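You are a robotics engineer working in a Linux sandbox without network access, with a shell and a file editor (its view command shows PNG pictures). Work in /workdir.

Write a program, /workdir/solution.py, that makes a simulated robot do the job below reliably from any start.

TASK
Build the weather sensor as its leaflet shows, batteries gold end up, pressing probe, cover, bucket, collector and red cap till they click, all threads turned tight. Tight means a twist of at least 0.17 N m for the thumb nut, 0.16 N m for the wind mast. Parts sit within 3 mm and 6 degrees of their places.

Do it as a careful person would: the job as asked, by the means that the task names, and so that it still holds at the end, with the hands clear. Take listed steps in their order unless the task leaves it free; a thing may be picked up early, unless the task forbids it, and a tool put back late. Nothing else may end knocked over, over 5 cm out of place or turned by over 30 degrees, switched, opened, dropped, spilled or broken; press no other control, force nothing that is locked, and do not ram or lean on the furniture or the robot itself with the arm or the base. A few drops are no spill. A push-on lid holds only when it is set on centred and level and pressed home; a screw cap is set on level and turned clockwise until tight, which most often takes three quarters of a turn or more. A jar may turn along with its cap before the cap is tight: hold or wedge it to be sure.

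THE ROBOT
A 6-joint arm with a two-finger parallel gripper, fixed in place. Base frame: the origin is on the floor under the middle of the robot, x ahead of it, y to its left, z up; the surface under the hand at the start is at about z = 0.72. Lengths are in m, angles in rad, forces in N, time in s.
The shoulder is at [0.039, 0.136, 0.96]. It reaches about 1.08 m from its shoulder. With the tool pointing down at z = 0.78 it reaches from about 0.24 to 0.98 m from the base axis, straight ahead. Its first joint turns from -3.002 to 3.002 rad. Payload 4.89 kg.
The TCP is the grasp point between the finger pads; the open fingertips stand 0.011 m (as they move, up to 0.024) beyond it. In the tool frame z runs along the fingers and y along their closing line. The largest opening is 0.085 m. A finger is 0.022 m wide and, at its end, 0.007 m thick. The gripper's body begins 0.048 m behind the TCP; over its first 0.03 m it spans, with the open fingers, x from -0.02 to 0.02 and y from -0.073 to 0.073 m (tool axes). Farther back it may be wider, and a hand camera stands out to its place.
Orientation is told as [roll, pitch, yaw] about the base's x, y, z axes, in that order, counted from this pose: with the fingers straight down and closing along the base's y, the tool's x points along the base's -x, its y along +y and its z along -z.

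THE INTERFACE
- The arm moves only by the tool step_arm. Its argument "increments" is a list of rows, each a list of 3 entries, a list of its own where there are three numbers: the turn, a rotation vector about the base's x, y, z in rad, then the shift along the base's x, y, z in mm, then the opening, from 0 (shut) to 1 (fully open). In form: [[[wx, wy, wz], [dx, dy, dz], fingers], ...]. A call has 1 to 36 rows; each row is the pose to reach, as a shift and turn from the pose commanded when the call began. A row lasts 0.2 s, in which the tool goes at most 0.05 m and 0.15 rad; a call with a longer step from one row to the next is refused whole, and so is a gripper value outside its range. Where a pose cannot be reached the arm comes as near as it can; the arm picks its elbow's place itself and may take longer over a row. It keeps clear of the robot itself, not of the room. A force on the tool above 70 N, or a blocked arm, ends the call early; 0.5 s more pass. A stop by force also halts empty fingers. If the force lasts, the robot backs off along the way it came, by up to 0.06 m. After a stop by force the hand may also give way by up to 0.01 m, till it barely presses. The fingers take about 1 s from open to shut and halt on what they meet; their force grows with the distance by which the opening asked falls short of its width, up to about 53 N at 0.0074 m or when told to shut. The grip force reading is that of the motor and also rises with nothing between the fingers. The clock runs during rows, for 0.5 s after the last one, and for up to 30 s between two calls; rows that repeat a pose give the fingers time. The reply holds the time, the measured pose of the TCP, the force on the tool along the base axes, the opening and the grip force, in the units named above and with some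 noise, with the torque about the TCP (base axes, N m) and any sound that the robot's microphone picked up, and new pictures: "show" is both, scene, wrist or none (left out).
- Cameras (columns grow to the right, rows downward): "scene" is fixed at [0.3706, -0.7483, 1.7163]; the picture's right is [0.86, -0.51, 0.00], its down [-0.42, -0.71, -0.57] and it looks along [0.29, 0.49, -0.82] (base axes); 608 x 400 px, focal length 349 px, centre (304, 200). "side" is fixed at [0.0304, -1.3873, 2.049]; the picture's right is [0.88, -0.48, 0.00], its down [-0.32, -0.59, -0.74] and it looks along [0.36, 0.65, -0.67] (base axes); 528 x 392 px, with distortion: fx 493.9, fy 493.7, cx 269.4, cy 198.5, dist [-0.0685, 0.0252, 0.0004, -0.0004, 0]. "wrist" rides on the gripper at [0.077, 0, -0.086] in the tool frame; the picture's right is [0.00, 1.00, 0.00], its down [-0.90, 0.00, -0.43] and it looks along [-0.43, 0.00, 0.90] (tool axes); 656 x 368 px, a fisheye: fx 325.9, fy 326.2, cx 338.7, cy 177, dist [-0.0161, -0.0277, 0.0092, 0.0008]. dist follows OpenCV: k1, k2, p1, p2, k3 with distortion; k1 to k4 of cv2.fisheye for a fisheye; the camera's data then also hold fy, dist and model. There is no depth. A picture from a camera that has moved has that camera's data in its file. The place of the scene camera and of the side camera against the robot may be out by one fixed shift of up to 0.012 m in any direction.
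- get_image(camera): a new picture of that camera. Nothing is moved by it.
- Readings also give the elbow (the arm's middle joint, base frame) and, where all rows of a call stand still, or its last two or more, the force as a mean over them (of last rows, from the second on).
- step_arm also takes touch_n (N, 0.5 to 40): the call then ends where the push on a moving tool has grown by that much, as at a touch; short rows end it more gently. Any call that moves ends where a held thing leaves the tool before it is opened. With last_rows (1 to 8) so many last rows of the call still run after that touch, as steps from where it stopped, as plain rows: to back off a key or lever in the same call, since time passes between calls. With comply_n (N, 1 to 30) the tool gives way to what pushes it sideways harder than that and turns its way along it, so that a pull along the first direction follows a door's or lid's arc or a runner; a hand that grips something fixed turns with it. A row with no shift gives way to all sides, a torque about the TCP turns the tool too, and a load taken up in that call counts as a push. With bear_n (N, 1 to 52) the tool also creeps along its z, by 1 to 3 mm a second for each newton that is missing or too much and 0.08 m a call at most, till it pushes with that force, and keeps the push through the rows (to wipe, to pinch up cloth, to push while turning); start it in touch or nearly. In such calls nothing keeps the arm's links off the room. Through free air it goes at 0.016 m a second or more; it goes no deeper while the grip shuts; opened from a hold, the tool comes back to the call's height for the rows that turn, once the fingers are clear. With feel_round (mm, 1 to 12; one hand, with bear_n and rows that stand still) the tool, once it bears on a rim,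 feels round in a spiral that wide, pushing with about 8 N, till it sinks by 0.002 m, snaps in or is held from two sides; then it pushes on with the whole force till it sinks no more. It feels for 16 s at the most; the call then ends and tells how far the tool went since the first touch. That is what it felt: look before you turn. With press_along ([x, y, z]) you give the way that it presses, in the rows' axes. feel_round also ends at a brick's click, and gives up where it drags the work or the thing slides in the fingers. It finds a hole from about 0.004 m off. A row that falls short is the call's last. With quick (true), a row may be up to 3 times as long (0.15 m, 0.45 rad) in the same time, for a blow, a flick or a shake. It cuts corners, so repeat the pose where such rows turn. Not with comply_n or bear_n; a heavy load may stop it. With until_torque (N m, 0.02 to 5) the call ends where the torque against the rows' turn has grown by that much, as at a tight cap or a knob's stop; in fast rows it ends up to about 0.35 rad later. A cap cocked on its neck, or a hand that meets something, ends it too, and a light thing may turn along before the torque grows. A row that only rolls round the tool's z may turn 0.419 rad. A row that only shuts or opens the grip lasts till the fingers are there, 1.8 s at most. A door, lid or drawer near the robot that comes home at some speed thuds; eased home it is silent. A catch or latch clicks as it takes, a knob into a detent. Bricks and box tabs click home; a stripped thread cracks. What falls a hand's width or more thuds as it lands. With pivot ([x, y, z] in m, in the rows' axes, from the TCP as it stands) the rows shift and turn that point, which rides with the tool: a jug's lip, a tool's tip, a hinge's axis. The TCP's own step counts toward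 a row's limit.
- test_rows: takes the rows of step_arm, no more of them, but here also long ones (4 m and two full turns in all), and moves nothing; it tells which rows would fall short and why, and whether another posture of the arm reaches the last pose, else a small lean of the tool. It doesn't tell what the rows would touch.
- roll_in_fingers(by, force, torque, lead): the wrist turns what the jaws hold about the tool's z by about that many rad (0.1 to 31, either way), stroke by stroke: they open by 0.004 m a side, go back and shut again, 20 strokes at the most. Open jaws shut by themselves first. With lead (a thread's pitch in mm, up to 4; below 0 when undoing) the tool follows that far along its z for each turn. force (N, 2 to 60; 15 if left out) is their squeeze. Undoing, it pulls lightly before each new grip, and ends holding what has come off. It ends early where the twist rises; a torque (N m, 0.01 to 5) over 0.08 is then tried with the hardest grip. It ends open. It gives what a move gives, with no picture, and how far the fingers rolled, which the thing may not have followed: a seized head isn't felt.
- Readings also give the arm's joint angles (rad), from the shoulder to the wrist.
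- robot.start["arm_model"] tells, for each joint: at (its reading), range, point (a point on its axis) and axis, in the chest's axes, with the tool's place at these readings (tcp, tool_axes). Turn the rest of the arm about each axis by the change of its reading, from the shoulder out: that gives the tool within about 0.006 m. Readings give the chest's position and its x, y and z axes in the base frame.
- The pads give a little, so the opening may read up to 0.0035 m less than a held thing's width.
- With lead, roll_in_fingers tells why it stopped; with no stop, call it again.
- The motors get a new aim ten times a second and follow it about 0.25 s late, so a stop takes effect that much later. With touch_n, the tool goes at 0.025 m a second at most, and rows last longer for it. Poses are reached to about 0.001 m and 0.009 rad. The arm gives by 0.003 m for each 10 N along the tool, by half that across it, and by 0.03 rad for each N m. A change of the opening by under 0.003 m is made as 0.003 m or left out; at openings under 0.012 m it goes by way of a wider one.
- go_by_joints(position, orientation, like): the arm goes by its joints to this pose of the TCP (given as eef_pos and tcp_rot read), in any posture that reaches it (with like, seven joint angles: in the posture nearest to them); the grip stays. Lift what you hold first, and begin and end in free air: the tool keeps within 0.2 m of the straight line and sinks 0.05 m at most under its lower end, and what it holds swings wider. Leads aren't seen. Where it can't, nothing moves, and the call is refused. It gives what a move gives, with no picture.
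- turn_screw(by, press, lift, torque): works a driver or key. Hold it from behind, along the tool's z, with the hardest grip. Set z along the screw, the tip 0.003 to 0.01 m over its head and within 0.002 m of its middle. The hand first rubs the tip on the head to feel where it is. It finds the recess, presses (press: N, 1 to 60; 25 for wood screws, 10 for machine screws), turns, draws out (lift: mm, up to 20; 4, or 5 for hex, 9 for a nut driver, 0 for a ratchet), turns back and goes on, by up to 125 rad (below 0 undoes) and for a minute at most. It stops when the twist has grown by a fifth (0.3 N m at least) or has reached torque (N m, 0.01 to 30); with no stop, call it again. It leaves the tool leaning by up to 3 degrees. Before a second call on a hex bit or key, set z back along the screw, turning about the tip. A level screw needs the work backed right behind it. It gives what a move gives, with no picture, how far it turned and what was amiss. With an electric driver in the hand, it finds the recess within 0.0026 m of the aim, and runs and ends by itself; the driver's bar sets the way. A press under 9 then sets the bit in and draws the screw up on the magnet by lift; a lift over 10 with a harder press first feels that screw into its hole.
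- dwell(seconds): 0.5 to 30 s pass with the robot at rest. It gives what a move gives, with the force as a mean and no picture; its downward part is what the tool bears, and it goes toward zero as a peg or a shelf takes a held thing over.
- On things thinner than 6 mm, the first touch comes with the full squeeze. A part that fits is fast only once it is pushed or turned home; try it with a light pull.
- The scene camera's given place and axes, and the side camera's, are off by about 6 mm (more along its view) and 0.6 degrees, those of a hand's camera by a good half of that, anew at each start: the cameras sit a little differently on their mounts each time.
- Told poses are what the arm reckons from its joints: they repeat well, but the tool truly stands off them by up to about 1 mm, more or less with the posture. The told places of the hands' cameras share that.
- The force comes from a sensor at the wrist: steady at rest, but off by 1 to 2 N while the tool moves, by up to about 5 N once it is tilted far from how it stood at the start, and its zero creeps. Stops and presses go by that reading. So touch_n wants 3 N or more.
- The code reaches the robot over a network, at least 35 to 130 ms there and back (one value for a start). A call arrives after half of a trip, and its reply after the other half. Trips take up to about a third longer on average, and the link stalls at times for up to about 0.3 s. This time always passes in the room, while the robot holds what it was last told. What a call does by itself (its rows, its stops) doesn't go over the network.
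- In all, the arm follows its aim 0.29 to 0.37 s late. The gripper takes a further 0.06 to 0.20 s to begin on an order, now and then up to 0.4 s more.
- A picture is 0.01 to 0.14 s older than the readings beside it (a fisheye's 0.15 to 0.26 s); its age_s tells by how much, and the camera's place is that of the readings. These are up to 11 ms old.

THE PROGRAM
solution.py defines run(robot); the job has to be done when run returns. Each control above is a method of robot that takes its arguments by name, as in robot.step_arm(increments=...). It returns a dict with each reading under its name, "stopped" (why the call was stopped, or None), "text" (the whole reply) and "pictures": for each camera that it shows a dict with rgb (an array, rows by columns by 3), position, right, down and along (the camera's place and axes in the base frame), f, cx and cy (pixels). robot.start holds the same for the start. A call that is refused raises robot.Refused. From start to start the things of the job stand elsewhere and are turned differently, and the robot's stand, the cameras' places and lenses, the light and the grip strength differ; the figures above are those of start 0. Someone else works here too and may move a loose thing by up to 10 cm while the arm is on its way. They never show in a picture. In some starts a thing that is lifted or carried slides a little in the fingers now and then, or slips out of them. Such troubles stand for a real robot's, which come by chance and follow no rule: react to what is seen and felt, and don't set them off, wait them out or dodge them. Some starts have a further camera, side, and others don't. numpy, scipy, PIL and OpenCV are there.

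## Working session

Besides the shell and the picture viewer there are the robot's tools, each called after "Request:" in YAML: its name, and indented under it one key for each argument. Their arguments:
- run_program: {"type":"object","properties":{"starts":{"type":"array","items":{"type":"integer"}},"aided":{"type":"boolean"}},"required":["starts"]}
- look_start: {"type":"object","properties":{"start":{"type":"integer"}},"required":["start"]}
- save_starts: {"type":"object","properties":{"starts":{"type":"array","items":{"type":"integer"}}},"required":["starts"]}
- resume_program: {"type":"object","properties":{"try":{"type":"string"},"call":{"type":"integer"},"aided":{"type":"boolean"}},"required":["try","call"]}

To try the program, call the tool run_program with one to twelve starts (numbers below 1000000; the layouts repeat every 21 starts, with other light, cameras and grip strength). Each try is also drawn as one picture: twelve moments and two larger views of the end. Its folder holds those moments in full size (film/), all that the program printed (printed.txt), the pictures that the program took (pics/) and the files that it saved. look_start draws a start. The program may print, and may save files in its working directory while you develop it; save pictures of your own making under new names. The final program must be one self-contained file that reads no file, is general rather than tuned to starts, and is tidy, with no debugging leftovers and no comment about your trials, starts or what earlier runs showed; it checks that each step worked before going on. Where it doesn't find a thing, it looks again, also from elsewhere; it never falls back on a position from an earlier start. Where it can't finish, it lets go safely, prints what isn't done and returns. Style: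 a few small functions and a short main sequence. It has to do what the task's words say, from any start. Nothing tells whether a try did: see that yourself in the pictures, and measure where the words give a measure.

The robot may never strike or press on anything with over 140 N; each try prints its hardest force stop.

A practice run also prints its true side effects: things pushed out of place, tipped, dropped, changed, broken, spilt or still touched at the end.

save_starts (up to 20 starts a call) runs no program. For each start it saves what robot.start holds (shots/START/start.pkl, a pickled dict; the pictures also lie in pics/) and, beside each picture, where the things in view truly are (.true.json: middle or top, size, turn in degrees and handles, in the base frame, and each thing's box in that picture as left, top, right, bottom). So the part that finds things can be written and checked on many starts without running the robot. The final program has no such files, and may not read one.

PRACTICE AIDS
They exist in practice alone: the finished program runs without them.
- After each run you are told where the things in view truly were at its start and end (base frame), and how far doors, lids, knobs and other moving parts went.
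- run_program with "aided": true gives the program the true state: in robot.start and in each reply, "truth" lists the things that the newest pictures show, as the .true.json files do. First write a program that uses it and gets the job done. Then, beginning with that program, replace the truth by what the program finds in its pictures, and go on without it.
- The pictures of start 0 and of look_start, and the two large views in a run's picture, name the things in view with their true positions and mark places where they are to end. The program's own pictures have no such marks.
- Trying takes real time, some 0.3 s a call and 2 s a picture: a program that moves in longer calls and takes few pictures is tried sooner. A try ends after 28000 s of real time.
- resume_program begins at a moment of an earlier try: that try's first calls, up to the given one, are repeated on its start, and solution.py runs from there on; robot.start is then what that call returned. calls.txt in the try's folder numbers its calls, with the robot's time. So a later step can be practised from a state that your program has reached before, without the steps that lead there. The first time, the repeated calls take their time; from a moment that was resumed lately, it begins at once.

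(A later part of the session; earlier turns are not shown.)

```bash
cd /workdir && cat src/c_arm.py src/d_camera.py
```

```text
# ---------------------------------------------------------------- the arm

SHOULDER = np.array([0.06, 0, 0.96])
UPPER, FORE, SIDE, WRIST, FLANGE = 0.425, 0.392, 0.134, 0.1, 0.242
JOINT_LIMITS = np.array([(-2.6, -1.2, 0.14, 0.9, 0.4, -2.93), (2.6, 1.9, 2.75, 4.2, 2.7, 2.93)])
DOWN = np.diag([-1.0, 1, -1, 1])
FULL_OPENING = 0.0853
ROW = np.array([0.045, 0.135])
LINKS = [[Piece('arm', carry(turn(90 * DEG * X), lathe((65, -205), (65, -70), corners=12)),
                lathe((58, 0), (58, 480), at=(0, 138), corners=12))],
         [Piece('arm', lathe((60, -55), (45, 430), at=(0, 7), corners=12)),
          Piece('arm', carry(shift(0, 0, 392) @ turn(-90 * DEG * X), lathe((45, -60), (45, 130), corners=12)))],
         [Piece('arm', carry(shift(0, 134, 0) @ turn(90 * DEG * Y), lathe((45, -60), (45, 100), corners=12)))]]


def frames(joints):
    """The poses of upper arm, forearm, wrist and tool."""
    upper = shift(SHOULDER) @ turn(joints[0] * Z) @ turn(joints[1] * Y)
    fore = upper @ shift(0, 0, UPPER) @ turn(joints[2] * Y)
    wrist = fore @ shift(0, 0, FORE) @ turn(-joints[3] * Y)
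    flange = wrist @ shift(WRIST, SIDE, 0) @ turn((np.pi / 2 - joints[4]) * X) @ turn(-joints[5] * Z)
    return upper, fore, wrist, flange @ DOWN @ shift(0, 0, FLANGE)


def joints_for(tool):
    """The joint angles that put the tool at a pose with the elbow up, or None."""
    x, y, z = backed(tool, FLANGE)[:3, 3] - SHOULDER
    if np.hypot(x, y) < 1.5 * SIDE:
        return None
    swing = np.arctan2(y, x) - np.arcsin(SIDE / np.hypot(x, y))
    r = turn(-swing * Z) @ tool @ DOWN
    pitch, lean, roll = np.arctan2(r[0, 2], r[2, 2]), np.arccos(np.clip(-r[1, 2], -1, 1)), np.arctan2(r[1, 0], r[1, 1])
    out, up = np.sqrt(x * x + y * y - SIDE ** 2) - WRIST * np.cos(pitch), z + WRIST * np.sin(pitch)
    elbow = np.arccos(np.clip((out ** 2 + up ** 2 - UPPER ** 2 - FORE ** 2) / (2 * UPPER * FORE), -1, 1))
    lift = np.arctan2(out, up) - np.arctan2(FORE * np.sin(elbow), UPPER + FORE * np.cos(elbow))
    joints = np.array([swing, lift, elbow, lift + elbow - pitch, lean, -roll])
    return joints if np.all((JOINT_LIMITS[0] < joints) & (joints < JOINT_LIMITS[1])) else None


def sweep(start, end):
    """Joint angles from start to end, so close together that each makes one row."""
    count = 1
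    while True:
        way = np.linspace(start, end, count + 1)
        tools = [frames(joints)[3] for joints in way]
        longest = max((length(gap(a, b).reshape(2, 3)) / ROW).max() for a, b in zip(tools, tools[1:]))
        if longest <= 1:
            return list(way[1:])
        count = int(count * longest) + 1


class Arm:
    """Moves the robot and keeps track of the pose that it was last told."""

    def __init__(self, robot):
        self.robot, self.reading = robot, robot.start
        self.aim, self.asked = self.pose, FULL_OPENING

    @property
    def pose(self):
        pose = shift(self.reading['eef_pos'])
        pose[:3, :3] = Rotation.from_euler('xyz', self.reading['tcp_rot']).as_matrix()
        return pose @ DOWN

    @property
    def joints(self):
        return np.delete(self.reading['joint angles'], 2)

    @property
    def width(self):
        return self.reading['opening']

    def note(self, reading):
        """Takes in the reply to a call that leaves the aim where the tool is."""
        self.reading = reading
        self.aim = self.pose
        return reading['text']

    def follow(self, poses, width=None, **options):
        """Runs through the poses, a row each. Returns why it stopped early, or None."""
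        self.asked = self.asked if width is None else width
        fingers = float(np.clip(self.asked / FULL_OPENING, 0, 1))
        while poses:
            steps = [gap(self.aim, pose) for pose in poses[:36]]
            count = next((i for i, step in enumerate(steps) if length(step[3:]) > 2.9), len(steps))
            rows = [[step[3:].tolist(), (step[:3] / MM).tolist(), fingers] for step in steps[:count]]
            self.reading = self.robot.step_arm(increments=rows, **options)
            self.aim, poses = poses[count - 1], poses[count:]
            if self.reading['stopped'] or 'out of reach' in self.reading['text']:
                self.note(self.reading)
                return self.reading['stopped'] or 'out of reach'
        if length(gap(self.aim, self.pose)[:3]) > 2.5 * MM and length(self.reading['wrist_force']) < 4:
            self.note(self.reading)
        return None

    def line(self, goal, pace=ROW[0], width=None, **options):
        """Goes straight to a pose, by pace metres a row."""
        step = gap(self.aim, goal)
        count = int((length(step.reshape(2, 3)) / (pace, ROW[1])).max()) + 1
        return self.follow([nudge(self.aim, step * (i + 1) / count) for i in range(count)], width, **options)

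    def grip(self, width):
        return self.follow([self.aim] * 2, width)


# ---------------------------------------------------------------- measuring by outlines

PALETTE = dict(wood=(140, 100, 62), mixed=(140, 110, 75), white=(190, 186, 175), grey=(105, 107, 108),
               black=(40, 38, 36), hole=(20, 18, 16), green=(40, 90, 45), yellow=(200, 160, 35),
               red=(160, 40, 30), blue=(50, 105, 160), navy=(35, 40, 65), hand=(0, 0, 0))
CONTRAST = np.array([[0.2, 0.2, 0.2], [0.7, -0.7, 0], [0, 0.7, -0.7]], np.float32)
ON_TABLE = np.array([20 * MM, 20 * MM, 0, 0, 0, 20 * DEG])
IN_FINGERS = np.array([3 * MM, 1 * MM, 2 * MM, 0.3 * DEG, 4 * DEG, 4 * DEG])
MOUNTING = np.array([3 * MM] * 3 + [0.4 * DEG] * 3)


class View:
    """A picture of the wrist camera, with the hand that hides a part of it."""

    mount = np.eye(4)

    def __init__(self, reading, tool):
        self.picture = picture = reading['pictures']['wrist']
        self.told = shift(picture['position'])
        axes = np.c_[picture['right'], picture['down'], picture['along']]
        self.told[:3, :3] = Rotation.from_matrix(axes).as_matrix()
        self.focal, self.centre = np.array([picture['f'], picture['fy']]), np.array([picture['cx'], picture['cy']])
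        self.tool = tool
        self.hand = hand(tool, reading['opening'], slice(5))
        self.contrast = picture['rgb'].astype(np.float32) @ CONTRAST.T

    @property
    def pose(self):
        return self.told @ View.mount

    def bend(self, angle):
        return np.polyval([*self.picture['dist'][::-1], 1], angle * angle)

    def pixels(self, points, pose=None):
        local = carry(inverse(self.pose if pose is None else pose), points)
        off_axis = np.hypot(local[..., 0], local[..., 1]) + 1e-12
        angle = np.minimum(np.arctan2(off_axis, local[..., 2]), 1.4)
        return local[..., :2] * (angle * self.bend(angle) / off_axis)[..., None] * self.focal + self.centre

    def rays(self, pixels):
        flat = (pixels - self.centre) / self.focal
        angle = length(flat)
        for _ in range(5):
            angle = length(flat) / self.bend(angle)
        return np.c_[unit(flat) * np.sin(angle)[:, None], np.cos(angle)] @ self.pose[:3, :3].T

    def shows(self, pixels):
        size = np.array(self.contrast.shape[1::-1])
        return np.all((pixels > 4) & (pixels < size - 5), -1) & (length((pixels - self.centre) / self.focal) < 0.9)

    def pieces_at(self, pixels, bodies):
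        """The number and the colour of the piece that each pixel should show."""
        bodies = [*bodies, self.hand]
        number = first_hit(self.pose[:3, 3], self.rays(pixels), bodies)
        return number, np.array([piece.colour for body in bodies for piece in body.pieces] + ['wood'])[number]


def silhouette(view, corners):
    """Points on the outline of a convex piece, their pixels, and the outward normals there."""
    sight = corners - view.pose[:3, 3]
    along = unit(sight.mean(0))
    across = unit(np.cross(along, [0.3, 0.5, 0.8]))
    flat = sight @ np.c_[across, np.cross(along, across)] / (sight @ along)[:, None]
    ring = cv2.convexHull((1000 * flat).astype(np.float32), returnPoints=False).ravel()
    ring = np.r_[ring, ring[0]]
    walked = np.r_[0, np.cumsum(length(np.diff(unit(sight[ring]), axis=0)))] * view.focal[0]
    stops = np.arange(1.0, walked[-1], 2.5)
    points, ahead = (np.transpose([np.interp(stops + extra, walked, axis) for axis in corners[ring].T])
                     for extra in (0, 0.01))
    pixels = view.pixels(points)
    return points, pixels, unit(view.pixels(ahead) - pixels)[:, ::-1] * (1, -1)


def outline(view, body, others):
    """The visible outline of a body: points, pixels, normals and the step in colour across it."""
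    parts = [silhouette(view, corners) for corners in body.corners]
    own = np.concatenate([np.full(len(part[0]), number) for number, part in enumerate(parts)])
    points, pixels, normals = (np.vstack(column) for column in zip(*parts))
    (number, inside), (_, outside), (_, beyond) = (
        view.pieces_at(pixels + out * normals, [body, *others]) for out in (-0.4, 0.4, 2.5))
    keep = ((number == own) & (inside != outside) & (outside == beyond) & (inside != 'mixed')
            & (outside != 'hand') & view.shows(pixels))
    step = np.array([np.subtract(PALETTE[a], PALETTE[b]) for a, b in zip(inside[keep], outside[keep])])
    return points[keep], pixels[keep], normals[keep], unit(step.reshape(-1, 3) @ CONTRAST.T)


def edge_offsets(view, pixels, normals, steps, reach):
    """How far along each normal the picture has its edge (nan where it has none)."""
    way = np.arange(-reach - 2, reach + 2.01, 0.5)
    at = (pixels[:, None] + way[:, None] * normals[:, None]).astype(np.float32)
    profile = np.einsum('nsc,nc->ns', cv2.remap(view.contrast, at, None, cv2.INTER_LINEAR), steps)
    drop, way = profile[:, :-5] + profile[:, 1:-4] - profile[:, 4:-1] - profile[:, 5:], way[:-5] + 1.25
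    best = np.argmax((drop * np.exp(-0.5 * (way / reach) ** 2))[:, 1:-1], 1) + 1
    before, peak, after = (drop[np.arange(len(best)), best + k] for k in (-1, 0, 1))
    offset = way[best] + 0.25 * (after - before) / np.maximum(2 * peak - before - after, 1e-6)
    return np.where(peak >= np.maximum(np.maximum(before, after), 8), offset, np.nan)


def fit(body, views, others, play=ON_TABLE, frame=None, reaches=(10, 7, 4, 2, 2), mounting=0 * MOUNTING):
    """Moves a body till its outline lies on the pictures' edges; returns it and the share that does.

    play is how far it may be off along and about the axes of frame; mounting the same for the camera.
    """
    frame = shift(body.middle) if frame is None else frame
    spread, first, mount = np.r_[play, mounting], body.pose, View.mount
    free, state = np.flatnonzero(spread), np.zeros(12)

    def placed(state):
        steps = (state * spread).reshape(2, 6)
        return frame @ nudge(np.eye(4), steps[0]) @ inverse(frame) @ first, mount @ nudge(np.eye(4), steps[1])

    def misses(state):
        pose, camera = placed(state)
        return np.concatenate([np.sum((view.pixels(carry(pose, points), view.told @ camera) - edges) * normals, 1)
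                               for view, points, edges, normals in found])

    for reach in reaches:
        found = []
        for view in views:
            points, pixels, normals, steps = outline(view, body, others)
            if len(points):
                edges = pixels + edge_offsets(view, pixels, normals, steps, reach)[:, None] * normals
                found.append((view, carry(inverse(body.pose), points), edges, normals))
        if not found:
            return body, 0.0
        miss = misses(state)
        seen = np.isfinite(miss)
        slopes = np.array([(misses(state + 1e-3 * np.eye(12)[i]) - miss)[seen] / 1e-3 for i in free])
        change = np.zeros(len(free))
        for _ in range(8):
            weights = 1 / (1 + ((miss[seen] + change @ slopes) / (0.25 * reach)) ** 2) ** 2
            change = -np.linalg.solve((slopes * weights) @ slopes.T + np.eye(len(free)),
                                      (slopes * weights) @ miss[seen] + state[free])
        state[free] += change
        pose, View.mount = placed(state)
        body = body.at(pose)
    return body, np.sum(abs(misses(state)) < 1) / (len(miss) + 10)
```

```bash
cd /workdir && cat src/f_plan.py src/g_handle.py
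```

```text
# ---------------------------------------------------------------- planning moves and grasps

class Hold(NamedTuple):
    """A place to pinch an upright part (mm), and the ways (degrees) that the jaws may face there."""
    height: float
    width: float
    yaws: tuple = tuple(range(0, 360, 15))
    out: float = 0.0
    mounts: bool = True


class Grasp(NamedTuple):
    tool: np.ndarray
    hold: Hold
    yaw: int
    opening: float = 0.0


ACROSS, LENGTHWISE = (0, 180), (90, 270)
HOLDS = {
    'probe': [Hold(27, 15.9)], 'plate': [Hold(9, 56.2, ACROSS)], 'roof': [Hold(9, 56.2, ACROSS)],
    'nut': [Hold(11, 25)], 'battery': [Hold(42, 14)], 'cover': [Hold(40, 73.4, LENGTHWISE)],
    'bucket': [Hold(20, 21, ACROSS), Hold(15, 52, LENGTHWISE, mounts=False)],
    'collector': [Hold(80, 3, out=41.5), Hold(80, 3, out=-41.5)], 'guard': [Hold(20, 12)],
    'mast': [Hold(149, 11), Hold(70, 22, mounts=False)],
    'vane': [Hold(20, 21.8, ACROSS)], 'rotor': [Hold(37, 21.2)], 'cap': [Hold(11, 17.6)],
}
LEANS = (0, -15, 15, -30, 30, -40, 40, -45, 45, -52, 52, -58, 58)


class Cell:
    """The arm, what is known to stand around it, and what it holds (posed in the tool frame)."""

    def __init__(self, robot):
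        self.arm = Arm(robot)
        self.level = 0.72
        self.things = [thing('stand', np.eye(4))]
        self.held = None
        self.edge = None

    def one(self, kind):
        return next(body for body in self.things if body.kind == kind)

    def others(self, body):
        return [other for other in self.things if other is not body]

    def swap(self, old, new):
        self.things = self.others(old) + [new]
        return new

    def is_on_table(self, body):
        return depth_within(self.edge, body.points[:, :2]).min() > 0.01


def robot_at(joints, width):
    """The fingers, and the rest of the robot."""
    *links, tool = frames(joints)
    rest = [Body('arm', pieces, pose) for pieces, pose in zip(LINKS, links)]
    return [hand(tool, width, slice(2))], [hand(tool, width, slice(2, None)), *rest]


def room_at(cell, tool, width, obstacles, part=None):
    """The room that the robot has at a pose where the fingers may touch the table and a part."""
    joints = joints_for(tool)
    if joints is None:
        return -1.0
    fingers, rest = robot_at(joints, width)
    table = thing('table', shift(0, 0, cell.level))
    return min(clearance(fingers, obstacles), clearance(rest, [*obstacles, table] + ([part] if part else [])))


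def route(cell, goal):
    """Tool poses, a row apart, that lead to the goal through free air."""
    obstacles = [*cell.things, thing('table', shift(0, 0, cell.level))]
    width = cell.arm.width if cell.held else max(cell.arm.width, cell.arm.asked)

    @cache
    def room(joints):
        fingers, rest = robot_at(joints, width)
        load = [cell.held.at(fingers[0].pose @ cell.held.pose)] if cell.held else []
        return clearance(fingers + rest + load, obstacles, 0.025)

    def is_free(start, end, share):
        needed = share * min(room(start), room(end))
        way = np.linspace(start, end, 2 * len(sweep(start, end)) + 1)[1:-1]
        return all(room(tuple(joints)) >= needed for joints in way)

    def exits(joints):
        tool = frames(joints)[3]
        inward = unit((SHOULDER - tool[:3, 3]) * (1, 1, 0))
        ways = [joints_for(shift(up * Z + back * inward) @ tool) for up, back in
                ((0.04, 0), (0.1, 0), (0.06, 0.06), (0.16, 0.03), (0.16, 0.14), (0.27, 0.1), (0.3, 0.25))]
        ways += [(joints[0], 0, 1.5, 1.5, np.pi / 2, joints[5])]
        return [joints] + [tuple(way) for way in ways if way is not None and room(tuple(way)) > 0.02]

    def span(way):
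        return sum(abs(np.diff(way, axis=0) * (5, 4, 3, 2, 2, 1)).max(1) + 0.01 * length(np.diff(way, axis=0)))

    if joints_for(goal) is None:
        raise Trouble('a place is out of reach')
    start, end = joints_for(cell.arm.aim), tuple(joints_for(goal))
    start = tuple(cell.arm.joints if start is None else start)
    ways = sorted(((start, a, b, end) for a in exits(start) for b in exits(end)), key=span)
    for share, way in product((0.85, 0.4), ways):
        legs = [(a, b) for a, b in zip(way, way[1:]) if a != b]
        if all(is_free(a, b, share) for a, b in legs):
            return [frames(joints)[3] for a, b in legs for joints in sweep(a, b) + [b]]
    raise Trouble('no free way for the arm')


def standoff(part, tool):
    """How far back the hand waits so that it is clear of the part and sees it."""
    return max(0.05, 0.04 - carry(inverse(tool), part.points)[:, 2].min())


def pinches(cell, part, slant):
    """The grasps with level jaws that are within reach and at most slant degrees off the part's axis."""
    for hold in HOLDS[part.kind]:
        for yaw in hold.yaws:
            place = part.pose @ turn(yaw * DEG * Z) @ shift(0, hold.out * MM, hold.height * MM)
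            facing = shift(place[:3, 3]) @ turn(np.arctan2(-place[0, 1], place[1, 1]) * Z)
            for lean in np.array(LEANS if abs(place[2, 1]) < 0.2 else ()) * DEG:
                if place[:3, 2] @ facing[:3, :3] @ (np.sin(lean), 0, np.cos(lean)) >= np.cos(slant * DEG) - 1e-6:
                    lowest = place[2, 3] - (8 * np.cos(lean) + 11 * abs(np.sin(lean))) * MM
                    tool = backed(facing @ turn(lean * Y) @ DOWN, tip(hold.width * MM) - 8 * MM)
                    tool = raised(tool, max(0, cell.level + 1.2 * MM - lowest))
                    if joints_for(tool) is not None:
                        yield Grasp(tool, hold, yaw)


def awkwardness(grasp):
    joints = joints_for(grasp.tool)
    return 6 * np.arccos(min(1, -grasp.tool[2, 2])) + 0.25 * abs(joints[5]) + 5 * max(0, 0.4 - joints[2])


def grasps(cell, part, obstacles, slant=180):
    """The pinches for which the arm has room, the best first."""
    options = sorted(pinches(cell, part, slant), key=awkwardness)
    for (slack, margin), grasp in product(((20, 5 * MM), (8, 1.5 * MM)), options):
        opening = min((grasp.hold.width + slack) * MM, FULL_OPENING)
        if all(room_at(cell, backed(grasp.tool, back), opening, obstacles, part) > margin
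               for back in np.linspace(0, standoff(part, grasp.tool), 3)):
            yield grasp._replace(opening=opening)


def mounting_ways(cell, seated):
    """The grasps from straight above that leave the most room with a part on its seat."""
    def merit(grasp):
        room = room_at(cell, raised(grasp.tool, 3 * MM), (grasp.hold.width + 8) * MM, cell.things)
        return min(room, 10 * MM) - 2 * MM * awkwardness(grasp)

    ways = [(merit(grasp), grasp) for grasp in pinches(cell, seated, 5) if grasp.hold.mounts]
    ways.sort(key=lambda way: -way[0])
    return [grasp for score, grasp in ways if score > ways[0][0] - 2 * MM]


def mounting_grasps(cell, part, obstacles, ways):
    """The grasps on a part that suit one of the mounting ways, and the part's turn on its seat then."""
    for grasp, way in ((grasp, way) for grasp in grasps(cell, part, obstacles, 5) for way in ways):
        if way.hold == grasp.hold and (way.yaw - grasp.yaw) % PERIODS.get(part.kind, 15) == 0:
            yield grasp, turn((way.yaw - grasp.yaw) * DEG * Z)


def roomy_spots(cell, part, obstacles):
    """Places on the table, well within reach, that have the most room around them."""
    spots = np.mgrid[0:1:0.02, -0.9:0.9:0.02].reshape(2, -1).T
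    margins = np.min([0.05 + depth_within(cell.edge, spots)]
                     + [-depth_within(body.points[:, :2], spots) for body in obstacles], axis=0)
    scores = (np.minimum(margins, 0.12) - 0.03 * length(spots - part.middle[:2])
              - 0.5 * np.maximum(abs(length(spots - SHOULDER[:2]) - 0.62) - 0.18, 0))
    scores[(margins < 0.04) | (depth_within(cell.edge, spots) < 0.04)] = -np.inf
    for _ in range(12):
        if np.isfinite(scores.max()):
            spot = spots[np.argmax(scores)]
            scores[length(spots - spot) < 0.06] = -np.inf
            yield spot


def set_downs(cell, part, grasp, obstacles, spots, upright):
    """The part as it could be set down from a grasp, either upright or as it lies now."""
    attitude = part.at(shift(0, 0, cell.level)) if upright else part
    attitude = shift(*-attitude.middle[:2], 0) @ attitude.pose
    relative, start = inverse(part.pose) @ grasp.tool, joints_for(grasp.tool)
    for spot in spots:
        poses = [shift(*spot, 0) @ turn(yaw * DEG * Z) @ attitude for yaw in range(0, 360, 20)]
        reached = [(pose, joints) for pose in poses if (joints := joints_for(pose @ relative)) is not None]
        for pose, _ in sorted(reached, key=lambda option: length(option[1] - start)):
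            placed, tool = part.at(pose), pose @ relative
            ways = (tool, raised(tool, 0.03), backed(tool, standoff(placed, tool)))
            if (clearance([placed], obstacles) > 0.015 and cell.is_on_table(placed)
                    and all(room_at(cell, way, grasp.opening, obstacles, placed) > 6 * MM for way in ways)):
                yield placed


def regrasp_plan(cell, part, ways):
    """A grasp, and a place to set the part down at from where it is easier to mount; or None."""
    obstacles = cell.others(part)
    spots = list(roomy_spots(cell, part, obstacles))
    for upright in (True, False):
        for grasp in islice(grasps(cell, part, obstacles, 59 if upright else 180), 8):
            for placed in islice(set_downs(cell, part, grasp, obstacles, spots, upright), 40):
                if any(mounting_grasps(cell, placed, obstacles, ways) if upright
                       else grasps(cell, placed, obstacles, 46)):
                    return grasp, placed
    return None


# ---------------------------------------------------------------- handling parts

def travel(cell, goal, width=None):
    """Goes to a pose through free air."""
    if width is not None:
        cell.arm.asked = width
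    stop = cell.arm.follow(route(cell, goal))
    if stop:
        raise Trouble(stop)


def look(cell):
    cell.arm.follow([cell.arm.aim], show='wrist')
    return View(cell.arm.reading, cell.arm.pose)


def measure_held(cell, view):
    """Measures how the part sits in the fingers now."""
    part, share = fit(cell.held.at(view.tool @ cell.held.pose), [view], cell.things, IN_FINGERS, view.tool)
    cell.held = part.at(inverse(view.tool) @ part.pose)
    return part


def pick(cell, part, grasp):
    """Goes over a part, looks at it once more, and lifts it."""
    arm = cell.arm
    travel(cell, backed(grasp.tool, standoff(part, grasp.tool)), grasp.opening)
    seen, share = fit(part, [look(cell)], cell.others(part))
    if share < 0.3:
        raise Trouble('not there')
    tool, part = seen.pose @ inverse(part.pose) @ grasp.tool, cell.swap(part, seen)
    arm.line(backed(tool, 0.025))
    arm.line(tool, 5 * MM, touch_n=6)
    arm.grip(0)
    cell.held, cell.things = part.at(inverse(tool) @ part.pose), cell.others(part)
    arm.line(backed(tool, 0.04), 0.02)


def release(cell, pose, opening):
    """Lets go of the part, which stands at a pose, and backs off."""
    arm, part = cell.arm, cell.held.at(pose)
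    arm.grip(opening)
    cell.held, cell.things = None, cell.things + [part]
    arm.line(backed(arm.aim, standoff(part, arm.aim)), 0.02)
    return part


def set_down(cell, placed, opening):
    arm, tool = cell.arm, placed.pose @ inverse(cell.held.pose)
    travel(cell, raised(tool, 0.03))
    arm.line(raised(tool, 8 * MM), 0.01)
    arm.line(raised(tool, -4 * MM), 2 * MM, touch_n=3)
    return release(cell, placed.pose, opening)


def fetch(cell, part, seat):
    """Gets a part into the fingers so that it can be mounted; returns the grasp and the seat."""
    ways = mounting_ways(cell, part.at(seat))
    for _ in range(4):
        for grasp, twist in mounting_grasps(cell, part, cell.others(part), ways):
            pick(cell, part, grasp)
            return grasp, seat @ twist
        grasp, placed = regrasp_plan(cell, part, ways)
        pick(cell, part, grasp)
        part = set_down(cell, placed, grasp.opening)


def line_up(cell, pose):
    """Brings the held part to a pose, more exactly than one move does."""
    arm = cell.arm
    arm.line(pose @ inverse(cell.held.pose), 0.01)
    for _ in range(6):
        miss = gap(arm.pose @ cell.held.pose, pose)
        if length(miss[:2]) < 0.3 * MM and abs(miss[3:]).max() < 0.4 * DEG:
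            return
        aim = nudge(arm.aim, miss * (0.6, 0.6, 0, 0.4, 0.4, 0.4))
        arm.follow([shift(2 * MM, 2 * MM, 2 * MM) @ aim, aim])


def height_over(cell, seat):
    return (cell.arm.pose @ cell.held.pose)[2, 3] - seat[2, 3]


def feel_in(cell, force):
    """Lets the tool feel for the hole under the held part and push it in."""
    cell.arm.follow([cell.arm.aim] * 3, bear_n=force, feel_round=3)
    return cell.arm.reading['text']
```

```bash
cd /workdir && cat dev/spy.py dev/w0.py dev/m8.py dev/state.py dev/showlog.py dev/fake.py dev/dry.py; cut -c1-200 dev/st.py
```

```text
# ======== development only
import pickle, time, sys, base64, zlib, warnings
warnings.filterwarnings('ignore','Gimbal')
LOG=[]; CALLS=[0]; CELL=[None]; CHECK={}
STD={'t','eef_pos','tcp_rot','wrist_force','mean force','wrist_torque','opening','grip_force','joint angles','elbow',"joints allow a turn about the tool's z of",'chest position','chest axes','truth'}
def show(pose): return f"({pose[0,3]*1e3:.1f},{pose[1,3]*1e3:.1f},{pose[2,3]*1e3-720:.1f}) {np.round(Rotation.from_matrix(pose[:3,:3]).as_euler('ZYX',degrees=True),1).tolist()}"
def mmdeg(g): return np.round(g*[1e3,1e3,1e3,1/DEG,1/DEG,1/DEG],2).tolist()
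def caller():
    f=sys._getframe(2); names=[]
    while f and len(names)<2:
        if f.f_code.co_name not in('follow','line','grip','call','<module>','<genexpr>','<listcomp>'): names.append(f.f_code.co_name)
        f=f.f_back
    return '<'.join(names)
class Spy:
    def __init__(s,robot): s.robot=robot; s.start=robot.start; s.Refused=robot.Refused
    def __getattr__(s,name):
        def call(**k):
            who=caller(); l=getattr(s.robot,name)(**k); CALLS[0]+=1; cell=CELL[0]
            if 'eef_pos' in l:
                extra=[x.replace('the force on the tool changed by as much as was asked','TOUCH').split('; the commanded pose')[0][:300] for x in l['text'].split('\n') if x and x.split(':')[0] not in STD]
                opts={a:b for a,b in k.items() if a not in('increments','show')}
                if extra or opts or who.split('<')[0] not in('look','travel'):
                    p=l['eef_pos']; print(f"  #{CALLS[0]} {who} {opts or ''} t={l['t']:.0f} ({p[0]*1e3:.1f},{p[1]*1e3:.1f},{p[2]*1e3-720:.1f}) F={l['wrist_force']} Tz={l['wrist_torque'][2]} w={l['opening']*1e3:.1f} g={l['grip_force']:.0f}",*extra)
            if l.get('pictures') and cell:
                r=dict(l); r['pictures']={n:{**p,'rgb':cv2.imencode('.png',p['rgb'])[1]} for n,p in l['pictures'].items()}
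                LOG.append(dict(call=CALLS[0],tag=who,reply=r,mount=View.mount,things=[(b.kind,b.pose) for b in cell.things],held=cell.held and (cell.held.kind,cell.held.pose)))
            return l
        return call
_fit=fit
def fit(body,views,others,*a,**k):
    new,q=_fit(body,views,others,*a,**k); who=sys._getframe(1).f_code.co_name
    if who not in QUIET:
        g=gap(body.pose,new.pose)
        if len(a)>1: g=(g.reshape(2,3)@a[1][:3,:3]).ravel()
        print(f'  fit {who} {body.kind} q={q:.2f} moved {mmdeg(g)} pic {len(LOG)-1}')
    return new,q
QUIET={'find','identify'}
_Cell=Cell
class Cell(_Cell):
    def __init__(s,robot): super().__init__(robot); CELL[0]=s
def checkpoint(cell,tag):
    d={k:v for k,v in vars(cell).items() if k not in('arm','things','held','views')}
    CHECK[CALLS[0]]=dict(tag=tag,things=[(b.kind,b.pose) for b in cell.things],held=cell.held and (cell.held.kind,cell.held.pose),mount=View.mount,rest=d,asked=cell.arm.asked)
    print(f'== {tag} at call {CALLS[0]} real {time.time()-T0:.0f}s cpu {time.process_time():.0f}s')
def restore(cell):
    c=pickle.loads(zlib.decompress(base64.b64decode(STATE))); CALLS[0]=c['call']
    cell.things=[thing(*t) for t in c['things']]; cell.held=c['held'] and thing(*c['held']); View.mount=c['mount']; vars(cell).update(c['rest']); cell.arm.asked=c['asked']
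    return c['tag']
def dump(): pickle.dump(dict(log=LOG,check=CHECK),open('log.pkl','wb'))
T0=time.time(); STATE=None
def flat(x,y,yaw=0): return shift(x*MM,y*MM,.72)@turn(yaw*DEG*Z)
def lying(x,y,yaw,h,pitch=0): return flat(x,y,yaw)@shift(0,0,h*MM)@turn((90+pitch)*DEG*Y)
def world0(cell):
    T=[('bracket',flat(755.2,-200.4,-90.03)),('plate',flat(691.7,215.2,-57.1)),('plate',flat(583,-95,-7)),('plate',flat(598,89,-80)),('plate',flat(531,234,-78)),('plate',flat(905,293,-33)),
     ('roof',flat(778.8,63.4,-153.8)),('battery',flat(585.3,-8)),('battery',flat(576,-188)),('battery',flat(624,-525)),('probe',lying(671.8,-28.4,-96.5,7.8)),('nut',flat(619.6,-170.3)),('nut',flat(801,222)),
     ('bucket',flat(535.2,-374.2,-117.95)@shift(0,0,.0105)@turn(-90*DEG*X)),('cover',flat(600.5,-446.6,-108.86)@shift(0,0,.0168)@turn(-90*DEG*X)@shift(0,0,.0562)@turn(np.pi*X)),
     ('vane',flat(556.8,-572.3,-86.6)),('guard',flat(654,-627.9)),('rotor',flat(765.9,-621.5,-2.3)),('collector',flat(767.7,-484)),('cap',flat(850.5,-62.3)),('mast',lying(906.1,-115.9,88.9,15,1.8)),
     ('block',flat(645,-274,90)),('leaflet',flat(950,-200,-90))]
    cell.edge=np.array([(.5,-.8),(1.15,-.8),(1.15,.42),(.5,.42)])
    cell.things+= [thing(k,p) for k,p in T]
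    View.mount=nudge(np.eye(4),np.array([1.37*MM,-.86*MM,-2.58*MM,-.14*DEG,-.07*DEG,-.15*DEG]))
ROUND=tuple(range(0,360,15))
STEPS=[('probe',(-135,0,40),49,ROUND,'clicks'),*[('plate',(-135,0,40+15*k),142,(0,180),'rests') for k in range(5)],('roof',(-135,0,115),142,(0,180),'rests'),
 *[('nut',(x,0,129),142,ROUND,'screws') for x in(-169,-101)],*[('battery',(-35,y,40),66,ROUND,'rests') for y in(0,-21,21)],('cover',(-35,0,40),90,(90,270),'clicks'),
 ('bucket',(135,0,40),49,(0,180),'clicks'),('collector',(135,0,40),68,ROUND,'clicks'),('guard',(135,0,108),126,ROUND,'rests'),('mast',(37,0,40),57,ROUND,'screws'),
 ('vane',(37,0,170),249,(0,),'rests'),('rotor',(37,0,197),249,(0,120,240),'rests'),('cap',(37,0,242),249,ROUND,'clicks')]
def bring(cell,step):
    kind,place,mouth,yaws,how=step; arm=cell.arm; b=cell.one('bracket')
    part=[p for p in cell.things if p.kind==kind and p.pose[2,3]<.75][0]
    seats=b.pose@shift(np.array(place)*MM)@turn(yaws[0]*DEG*Z)
    g,seat=fetch(cell,part,seats); up=(mouth-place[2])*MM
    travel(cell,raised(seat,up+.02)@inverse(cell.held.pose)); v=look(cell); held=measure_held(cell,v)
    new,q=fit(b,[v],cell.others(b)+[held],reaches=(5,3,2,2)); cell.swap(b,new); seat=new.pose@inverse(b.pose)@seat
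    goal=seat@inverse(cell.held.pose)
    line_up(cell,raised(seat,up+.003)); foot(cell,seat)
    return goal,seat,g
def foot(cell,seat): print('   foot off',mmdeg(gap(seat,cell.arm.pose@cell.held.pose)))
def seated(cell,body):
    fit(body,[look(cell)],cell.others(body),ON_TABLE+[0,0,.005,0,0,0],reaches=(6,4,2,2))
def simple(cell,step):
    arm=cell.arm; goal,seat,g=bring(cell,step)
    arm.line(raised(arm.aim,-height_over(cell,seat)+(.005 if step[:2]==('plate',(-135,0,40)) else -.005)),.004,touch_n=5); foot(cell,seat)
    if step[4]=='clicks': feel_in(cell,45); foot(cell,seat)
    elif height_over(cell,seat)>.007: feel_in(cell,8); foot(cell,seat)
    if height_over(cell,seat)>.009: look(cell); raise Trouble('stuck')
    seated(cell,release(cell,seat,min(g.hold.width*MM+.008,FULL_OPENING)))
def run(robot):
    cell=Cell(Spy(robot)); world0(cell); first=restore(cell) if STATE else 0
    try: main(cell,first)
    finally: checkpoint(cell,'end'); dump()
def main(cell,first):
    arm=cell.arm
    for i,step in list(enumerate(STEPS))[first:]:
        checkpoint(cell,i)
        if step[4]!='screws': simple(cell,step); continue
        goal,seat,g=bring(cell,step)
        arm.line(raised(arm.aim,-.025),.002,touch_n=4); foot(cell,seat); look(cell); checkpoint(cell,'screw')
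        arm.note(arm.robot.roll_in_fingers(by=6.3,force=15,torque=.25,lead=1.5)); arm.asked=arm.width; look(cell)
        return
import sys,pickle,zlib,base64
d=pickle.load(open(f'/workdir/runs/{sys.argv[1]}/log.pkl','rb'))['check']
if len(sys.argv)<3: print({k:v['tag'] for k,v in d.items()}); sys.exit()
c=d[int(sys.argv[2])]; c['call']=int(sys.argv[2])
if len(sys.argv)>3: c['tag']=int(sys.argv[3])
print(f"STATE={base64.b64encode(zlib.compress(pickle.dumps(c)))!r}")
import sys,pickle; sys.path[:0]=['/workdir','/workdir/dev']
import lib as L, cam as K, viz, numpy as np, cv2
from lib import *
def load(run):
    log=pickle.load(open(f'/workdir/runs/{run}/log.pkl','rb'))['log']
    for e in log:
        for p in e['reply']['pictures'].values(): p['rgb']=cv2.imdecode(p['rgb'],1)
    return log
if __name__=='__main__':
    log=load(sys.argv[1]); full='full' in sys.argv; raw='raw' in sys.argv
    sel=[]
    for a in sys.argv[2:]:
        if ':' in a: sel+=list(range(len(log)))[slice(*[int(x) if x else None for x in a.split(':')])]
        elif a.lstrip('-').isdigit(): sel.append(int(a))
    ims=[];lab=[]
    for i in sel:
        e=log[i]; View.mount=e['mount']; v=viz.mkview(L,e['reply']); T=[thing(k,p) for k,p in e['things'] if k not in('stand','leaflet','block')]
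        if e['held']: T=[thing(e['held'][0],v.tool@e['held'][1])]+T
        at=carry(v.tool,np.array([0,0,.055])); T=[] if raw else T
        ims.append(viz.overlay(L,v,T,at=at,w=656,h=368,s=1) if full else viz.overlay(L,v,T,at=at,w=300,h=250,s=1.3 if len(sel)>6 else 1.7)); lab.append(f"{i} #{e['call']} {e['tag'][5:]}")
    K.sheet(ims,2 if full else 4 if len(sel)>6 else 3,'/workdir/v/a.png',lab)
"""A kinematic stand-in for the robot, for dry runs."""
import pickle,numpy as np,copy
class Fake:
    class Refused(Exception): pass
    def __init__(s,L,start=0):
        s.L=L; s.start=pickle.load(open(f'/workdir/shots/{start}/start.pkl','rb')); s.r=copy.deepcopy(s.start); s.aim=L.Arm(s).pose; s.n=0; s.rows=0
        p=s.start['pictures']['wrist']; T=L.shift(p['position']); T[:3,:3]=np.c_[p['right'],p['down'],p['along']]; s.cam=L.inverse(s.aim)@T
    def step_arm(s,increments,**k):
        L=s.L; s.n+=1; s.rows+=len(increments); prev=s.aim
        for w,d,g in increments:
            p=L.nudge(s.aim,np.r_[np.array(d)*1e-3,w]); e=L.gap(prev,p); prev=p
            assert np.linalg.norm(e[:3])<=.05 and np.linalg.norm(e[3:])<=.15,e
        s.aim=p; r=s.r=copy.deepcopy(s.r); r['eef_pos']=p[:3,3].tolist(); r['tcp_rot']=L.Rotation.from_matrix((p@L.DOWN)[:3,:3]).as_euler('xyz').tolist(); r['opening']=g*.0853; r['text']=''; r['t']+=.2*len(increments)+.6
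        q=L.joints_for(p)
        if q is None: print('FAKE: out of reach')
        else: r['joint angles']=np.insert(q,2,0).tolist()
        T=p@s.cam; r['pictures']['wrist'].update(position=T[:3,3],right=T[:3,0],down=T[:3,1],along=T[:3,2]); r['pictures']['wrist']['rgb']*=0
        return r
import sys; sys.path.insert(0,'/workdir')
import solution as L, fake
f=fake.Fake(L)
L.fit=lambda b,*a,**k:(b,1.0)
L.feel_in=lambda *a:''
L.run(f); print(f.n,f.rows)
STATE=b'eJzFmHtQE1cUhzEkRKgdoWLwUa1aW1EqVRDUEXqtOKINIiKoM1V0k2yIk5DAskFppVItIGURLKtUHUVFEVtBWrVSEK+P+sBqFUqN0vrg4chDieAgPirpJpsbEd1IbWZ6/8hkz/nl3u+cm3PuTRL5G2642JlGAu1O2ZNYJC12pBxIxTJ1ZCy9mLEJYklMLaMp
```

Request:
resume_program:
  try: "011_start0"
  call: 172

```text
start 0: the program ran to its end; ended at 961 s after 152 calls; force stops 0; side effects: none; picture: runs/012_start0/film.png
truly, at the start (base frame, m): sensor bracket middle [0.755, -0.2, 0.791], turned -90.0 degrees; shield plate middle [0.583, -0.095, 0.728], turned -7.0 degrees; shield plate middle [0.598, 0.089, 0.728], turned -80.0 degrees; shield plate middle [0.531, 0.234, 0.728], turned -78.0 degrees; shield plate middle [0.905, 0.293, 0.728], turned -33.0 degrees; shield plate middle [0.692, 0.215, 0.728], turned -57.0 degrees; solar roof middle [0.779, 0.063, 0.727], turned -154.0 degrees; green battery middle [0.585, -0.008, 0.745], turned 168.0 degrees; green battery middle [0.576, -0.188, 0.745], turned 149.0 degrees; green battery middle [0.624, -0.525, 0.745], turned 175.0 degrees; wind vane middle [0.557, -0.579, 0.733], turned -87.0 degrees; cup rotor middle [0.778, -0.621, 0.742], turned 1.0 degrees; leaf guard middle [0.654, -0.627, 0.733], turned 81.0 degrees; temperature probe middle [0.669, -0.055, 0.728], turned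 -97.0 degrees; thumb nut middle [0.801, 0.222, 0.728], turned 90.0 degrees; thumb nut middle [0.619, -0.17, 0.728], turned -131.0 degrees
truly, at the end (base frame, m): sensor bracket middle [0.754, -0.2, 0.791], turned -90.0 degrees; shield plate middle [0.753, -0.066, 0.782], turned -90.0 degrees; shield plate middle [0.754, -0.066, 0.797], turned -90.0 degrees; shield plate middle [0.754, -0.066, 0.812], turned -90.0 degrees; shield plate middle [0.754, -0.066, 0.827], turned -90.0 degrees; shield plate middle [0.754, -0.065, 0.767], turned -90.0 degrees; solar roof middle [0.754, -0.066, 0.842], turned 91.0 degrees; green battery middle [0.755, -0.165, 0.785], turned 122.0 degrees; green battery middle [0.733, -0.164, 0.785], turned -165.0 degrees; green battery middle [0.776, -0.166, 0.785], turned -138.0 degrees; wind vane middle [0.557, -0.579, 0.733], turned -87.0 degrees; cup rotor middle [0.778, -0.621, 0.742], turned 1.0 degrees; leaf guard middle [0.754, -0.335, 0.841], turned 109.0 degrees; thumb nut middle [0.754, -0.099, 0.857], turned 27.0 degrees; thumb nut middle [0.754, -0.031, 0.857], turned -158.0 degrees; battery cover middle [0.754, -0.165, 0.788], turned -90.0 degrees
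ck mast q=0.80 moved [-0.16, -0.21, 0.0, 0.0, -0.0, -0.28] pic 23
  #297 pick<fetch  t=883 (909.9,59.2,45.6) F=[0.8, 0.1, -0.4] Tz=-0.12 w=31.3 g=0
  #298 pick<fetch {'touch_n': 6} t=885 (909.4,43.2,26.7) F=[0.4, 0.0, -0.4] Tz=-0.08 w=31.3 g=0
  #299 pick<fetch  t=886 (909.4,43.1,26.8) F=[0.0, -0.3, -0.2] Tz=-0.08 w=11.9 g=52
  #300 pick<fetch  t=888 (910.6,68.7,57.0) F=[1.4, -0.3, -1.7] Tz=-0.18 w=11.9 g=53
  #302 set_down<fetch  t=896 (842.7,103.9,166.8) F=[-0.2, -0.7, -0.2] Tz=-0.03 w=11.9 g=53
  #303 set_down<fetch {'touch_n': 3} t=898 (842.4,103.4,158.3) F=[-0.6, -0.4, 1.0] Tz=-0.1 w=11.9 g=52 stopped in row 7: TOUCH
  #304 release<set_down  t=900 (842.4,103.4,158.3) F=[-0.7, -1.0, 0.5] Tz=-0.1 w=30.4 g=0
  #305 release<set_down  t=901 (850.4,56.4,195.2) F=[-0.7, -1.3, 0.9] Tz=-0.12 w=30.4 g=0
  fit pick mast q=0.78 moved [0.04, -0.72, 0.0, 0.0, 0.0, 5.29] pic 24
  #308 pick<fetch  t=909 (840.3,119.3,190.2) F=[-0.9, -1.1, -0.4] Tz=0.0 w=18.3 g=0
  #309 pick<fetch {'touch_n': 6} t=911 (840.1,119.3,165.0) F=[-0.4, -0.3, 0.0] Tz=-0.02 w=18.3 g=0
  #310 pick<fetch  t=913 (840.1,119.3,165.0) F=[-0.2, 0.0, -0.3] Tz=-0.01 w=11.6 g=53
  #311 pick<fetch  t=914 (840.3,119.5,205.4) F=[-0.3, -0.6, -1.2] Tz=-0.03 w=11.6 g=53
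  fit measure_held mast q=0.86 moved [-0.62, 0.05, 0.22, 0.05, -0.51, -0.31] pic 25
  fit bring bracket q=0.91 moved [0.07, -0.04, 0.0, 0.0, 0.0, -0.06] pic 25
  #314 line_up<bring  t=920 (755.0,-238.1,225.2) F=[-0.3, -0.3, -1.2] Tz=0.0 w=11.6 g=52
  #315 line_up<bring  t=922 (756.1,-238.7,225.6) F=[-0.2, -0.7, -1.1] Tz=-0.02 w=11.6 g=52
  #316 line_up<bring  t=923 (756.0,-238.5,225.2) F=[0.0, -0.8, -1.2] Tz=-0.03 w=11.6 g=52
  #317 line_up<bring  t=924 (755.1,-238.1,225.5) F=[-0.3, -0.9, -1.0] Tz=-0.01 w=11.6 g=52
  #318 line_up<bring  t=925 (756.0,-238.5,225.2) F=[-0.1, -0.6, -1.4] Tz=-0.01 w=11.6 g=52
  #319 line_up<bring  t=926 (756.0,-238.8,225.6) F=[0.0, -0.4, -1.1] Tz=-0.03 w=11.6 g=53
  #320 line_up<bring  t=927 (755.5,-237.7,224.8) F=[-0.1, 0.1, -1.1] Tz=-0.03 w=11.6 g=52
   foot off [-0.44, 0.13, 19.58, -0.11, 0.13, 0.22]
  #321 main<run {'touch_n': 4} t=930 (755.0,-237.5,211.2) F=[-0.8, -0.3, 0.0] Tz=-0.02 w=11.6 g=52 stopped in row 9: TOUCH
   foot off [-0.94, 0.33, 5.98, -0.11, 0.13, 0.22]
== screw at call 322 real 740s cpu 5s
  #323 main<run {'by': 6.3, 'force': 15, 'torque': 0.25, 'lead': 1.5} t=960 (754.9,-237.3,210.1) F=[-0.3, -0.8, -0.3] Tz=-0.01 w=18.3 g=0 fingers rolled: 6.301 strokes: 4
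== end at call 324 real 790s cpu 5s
```

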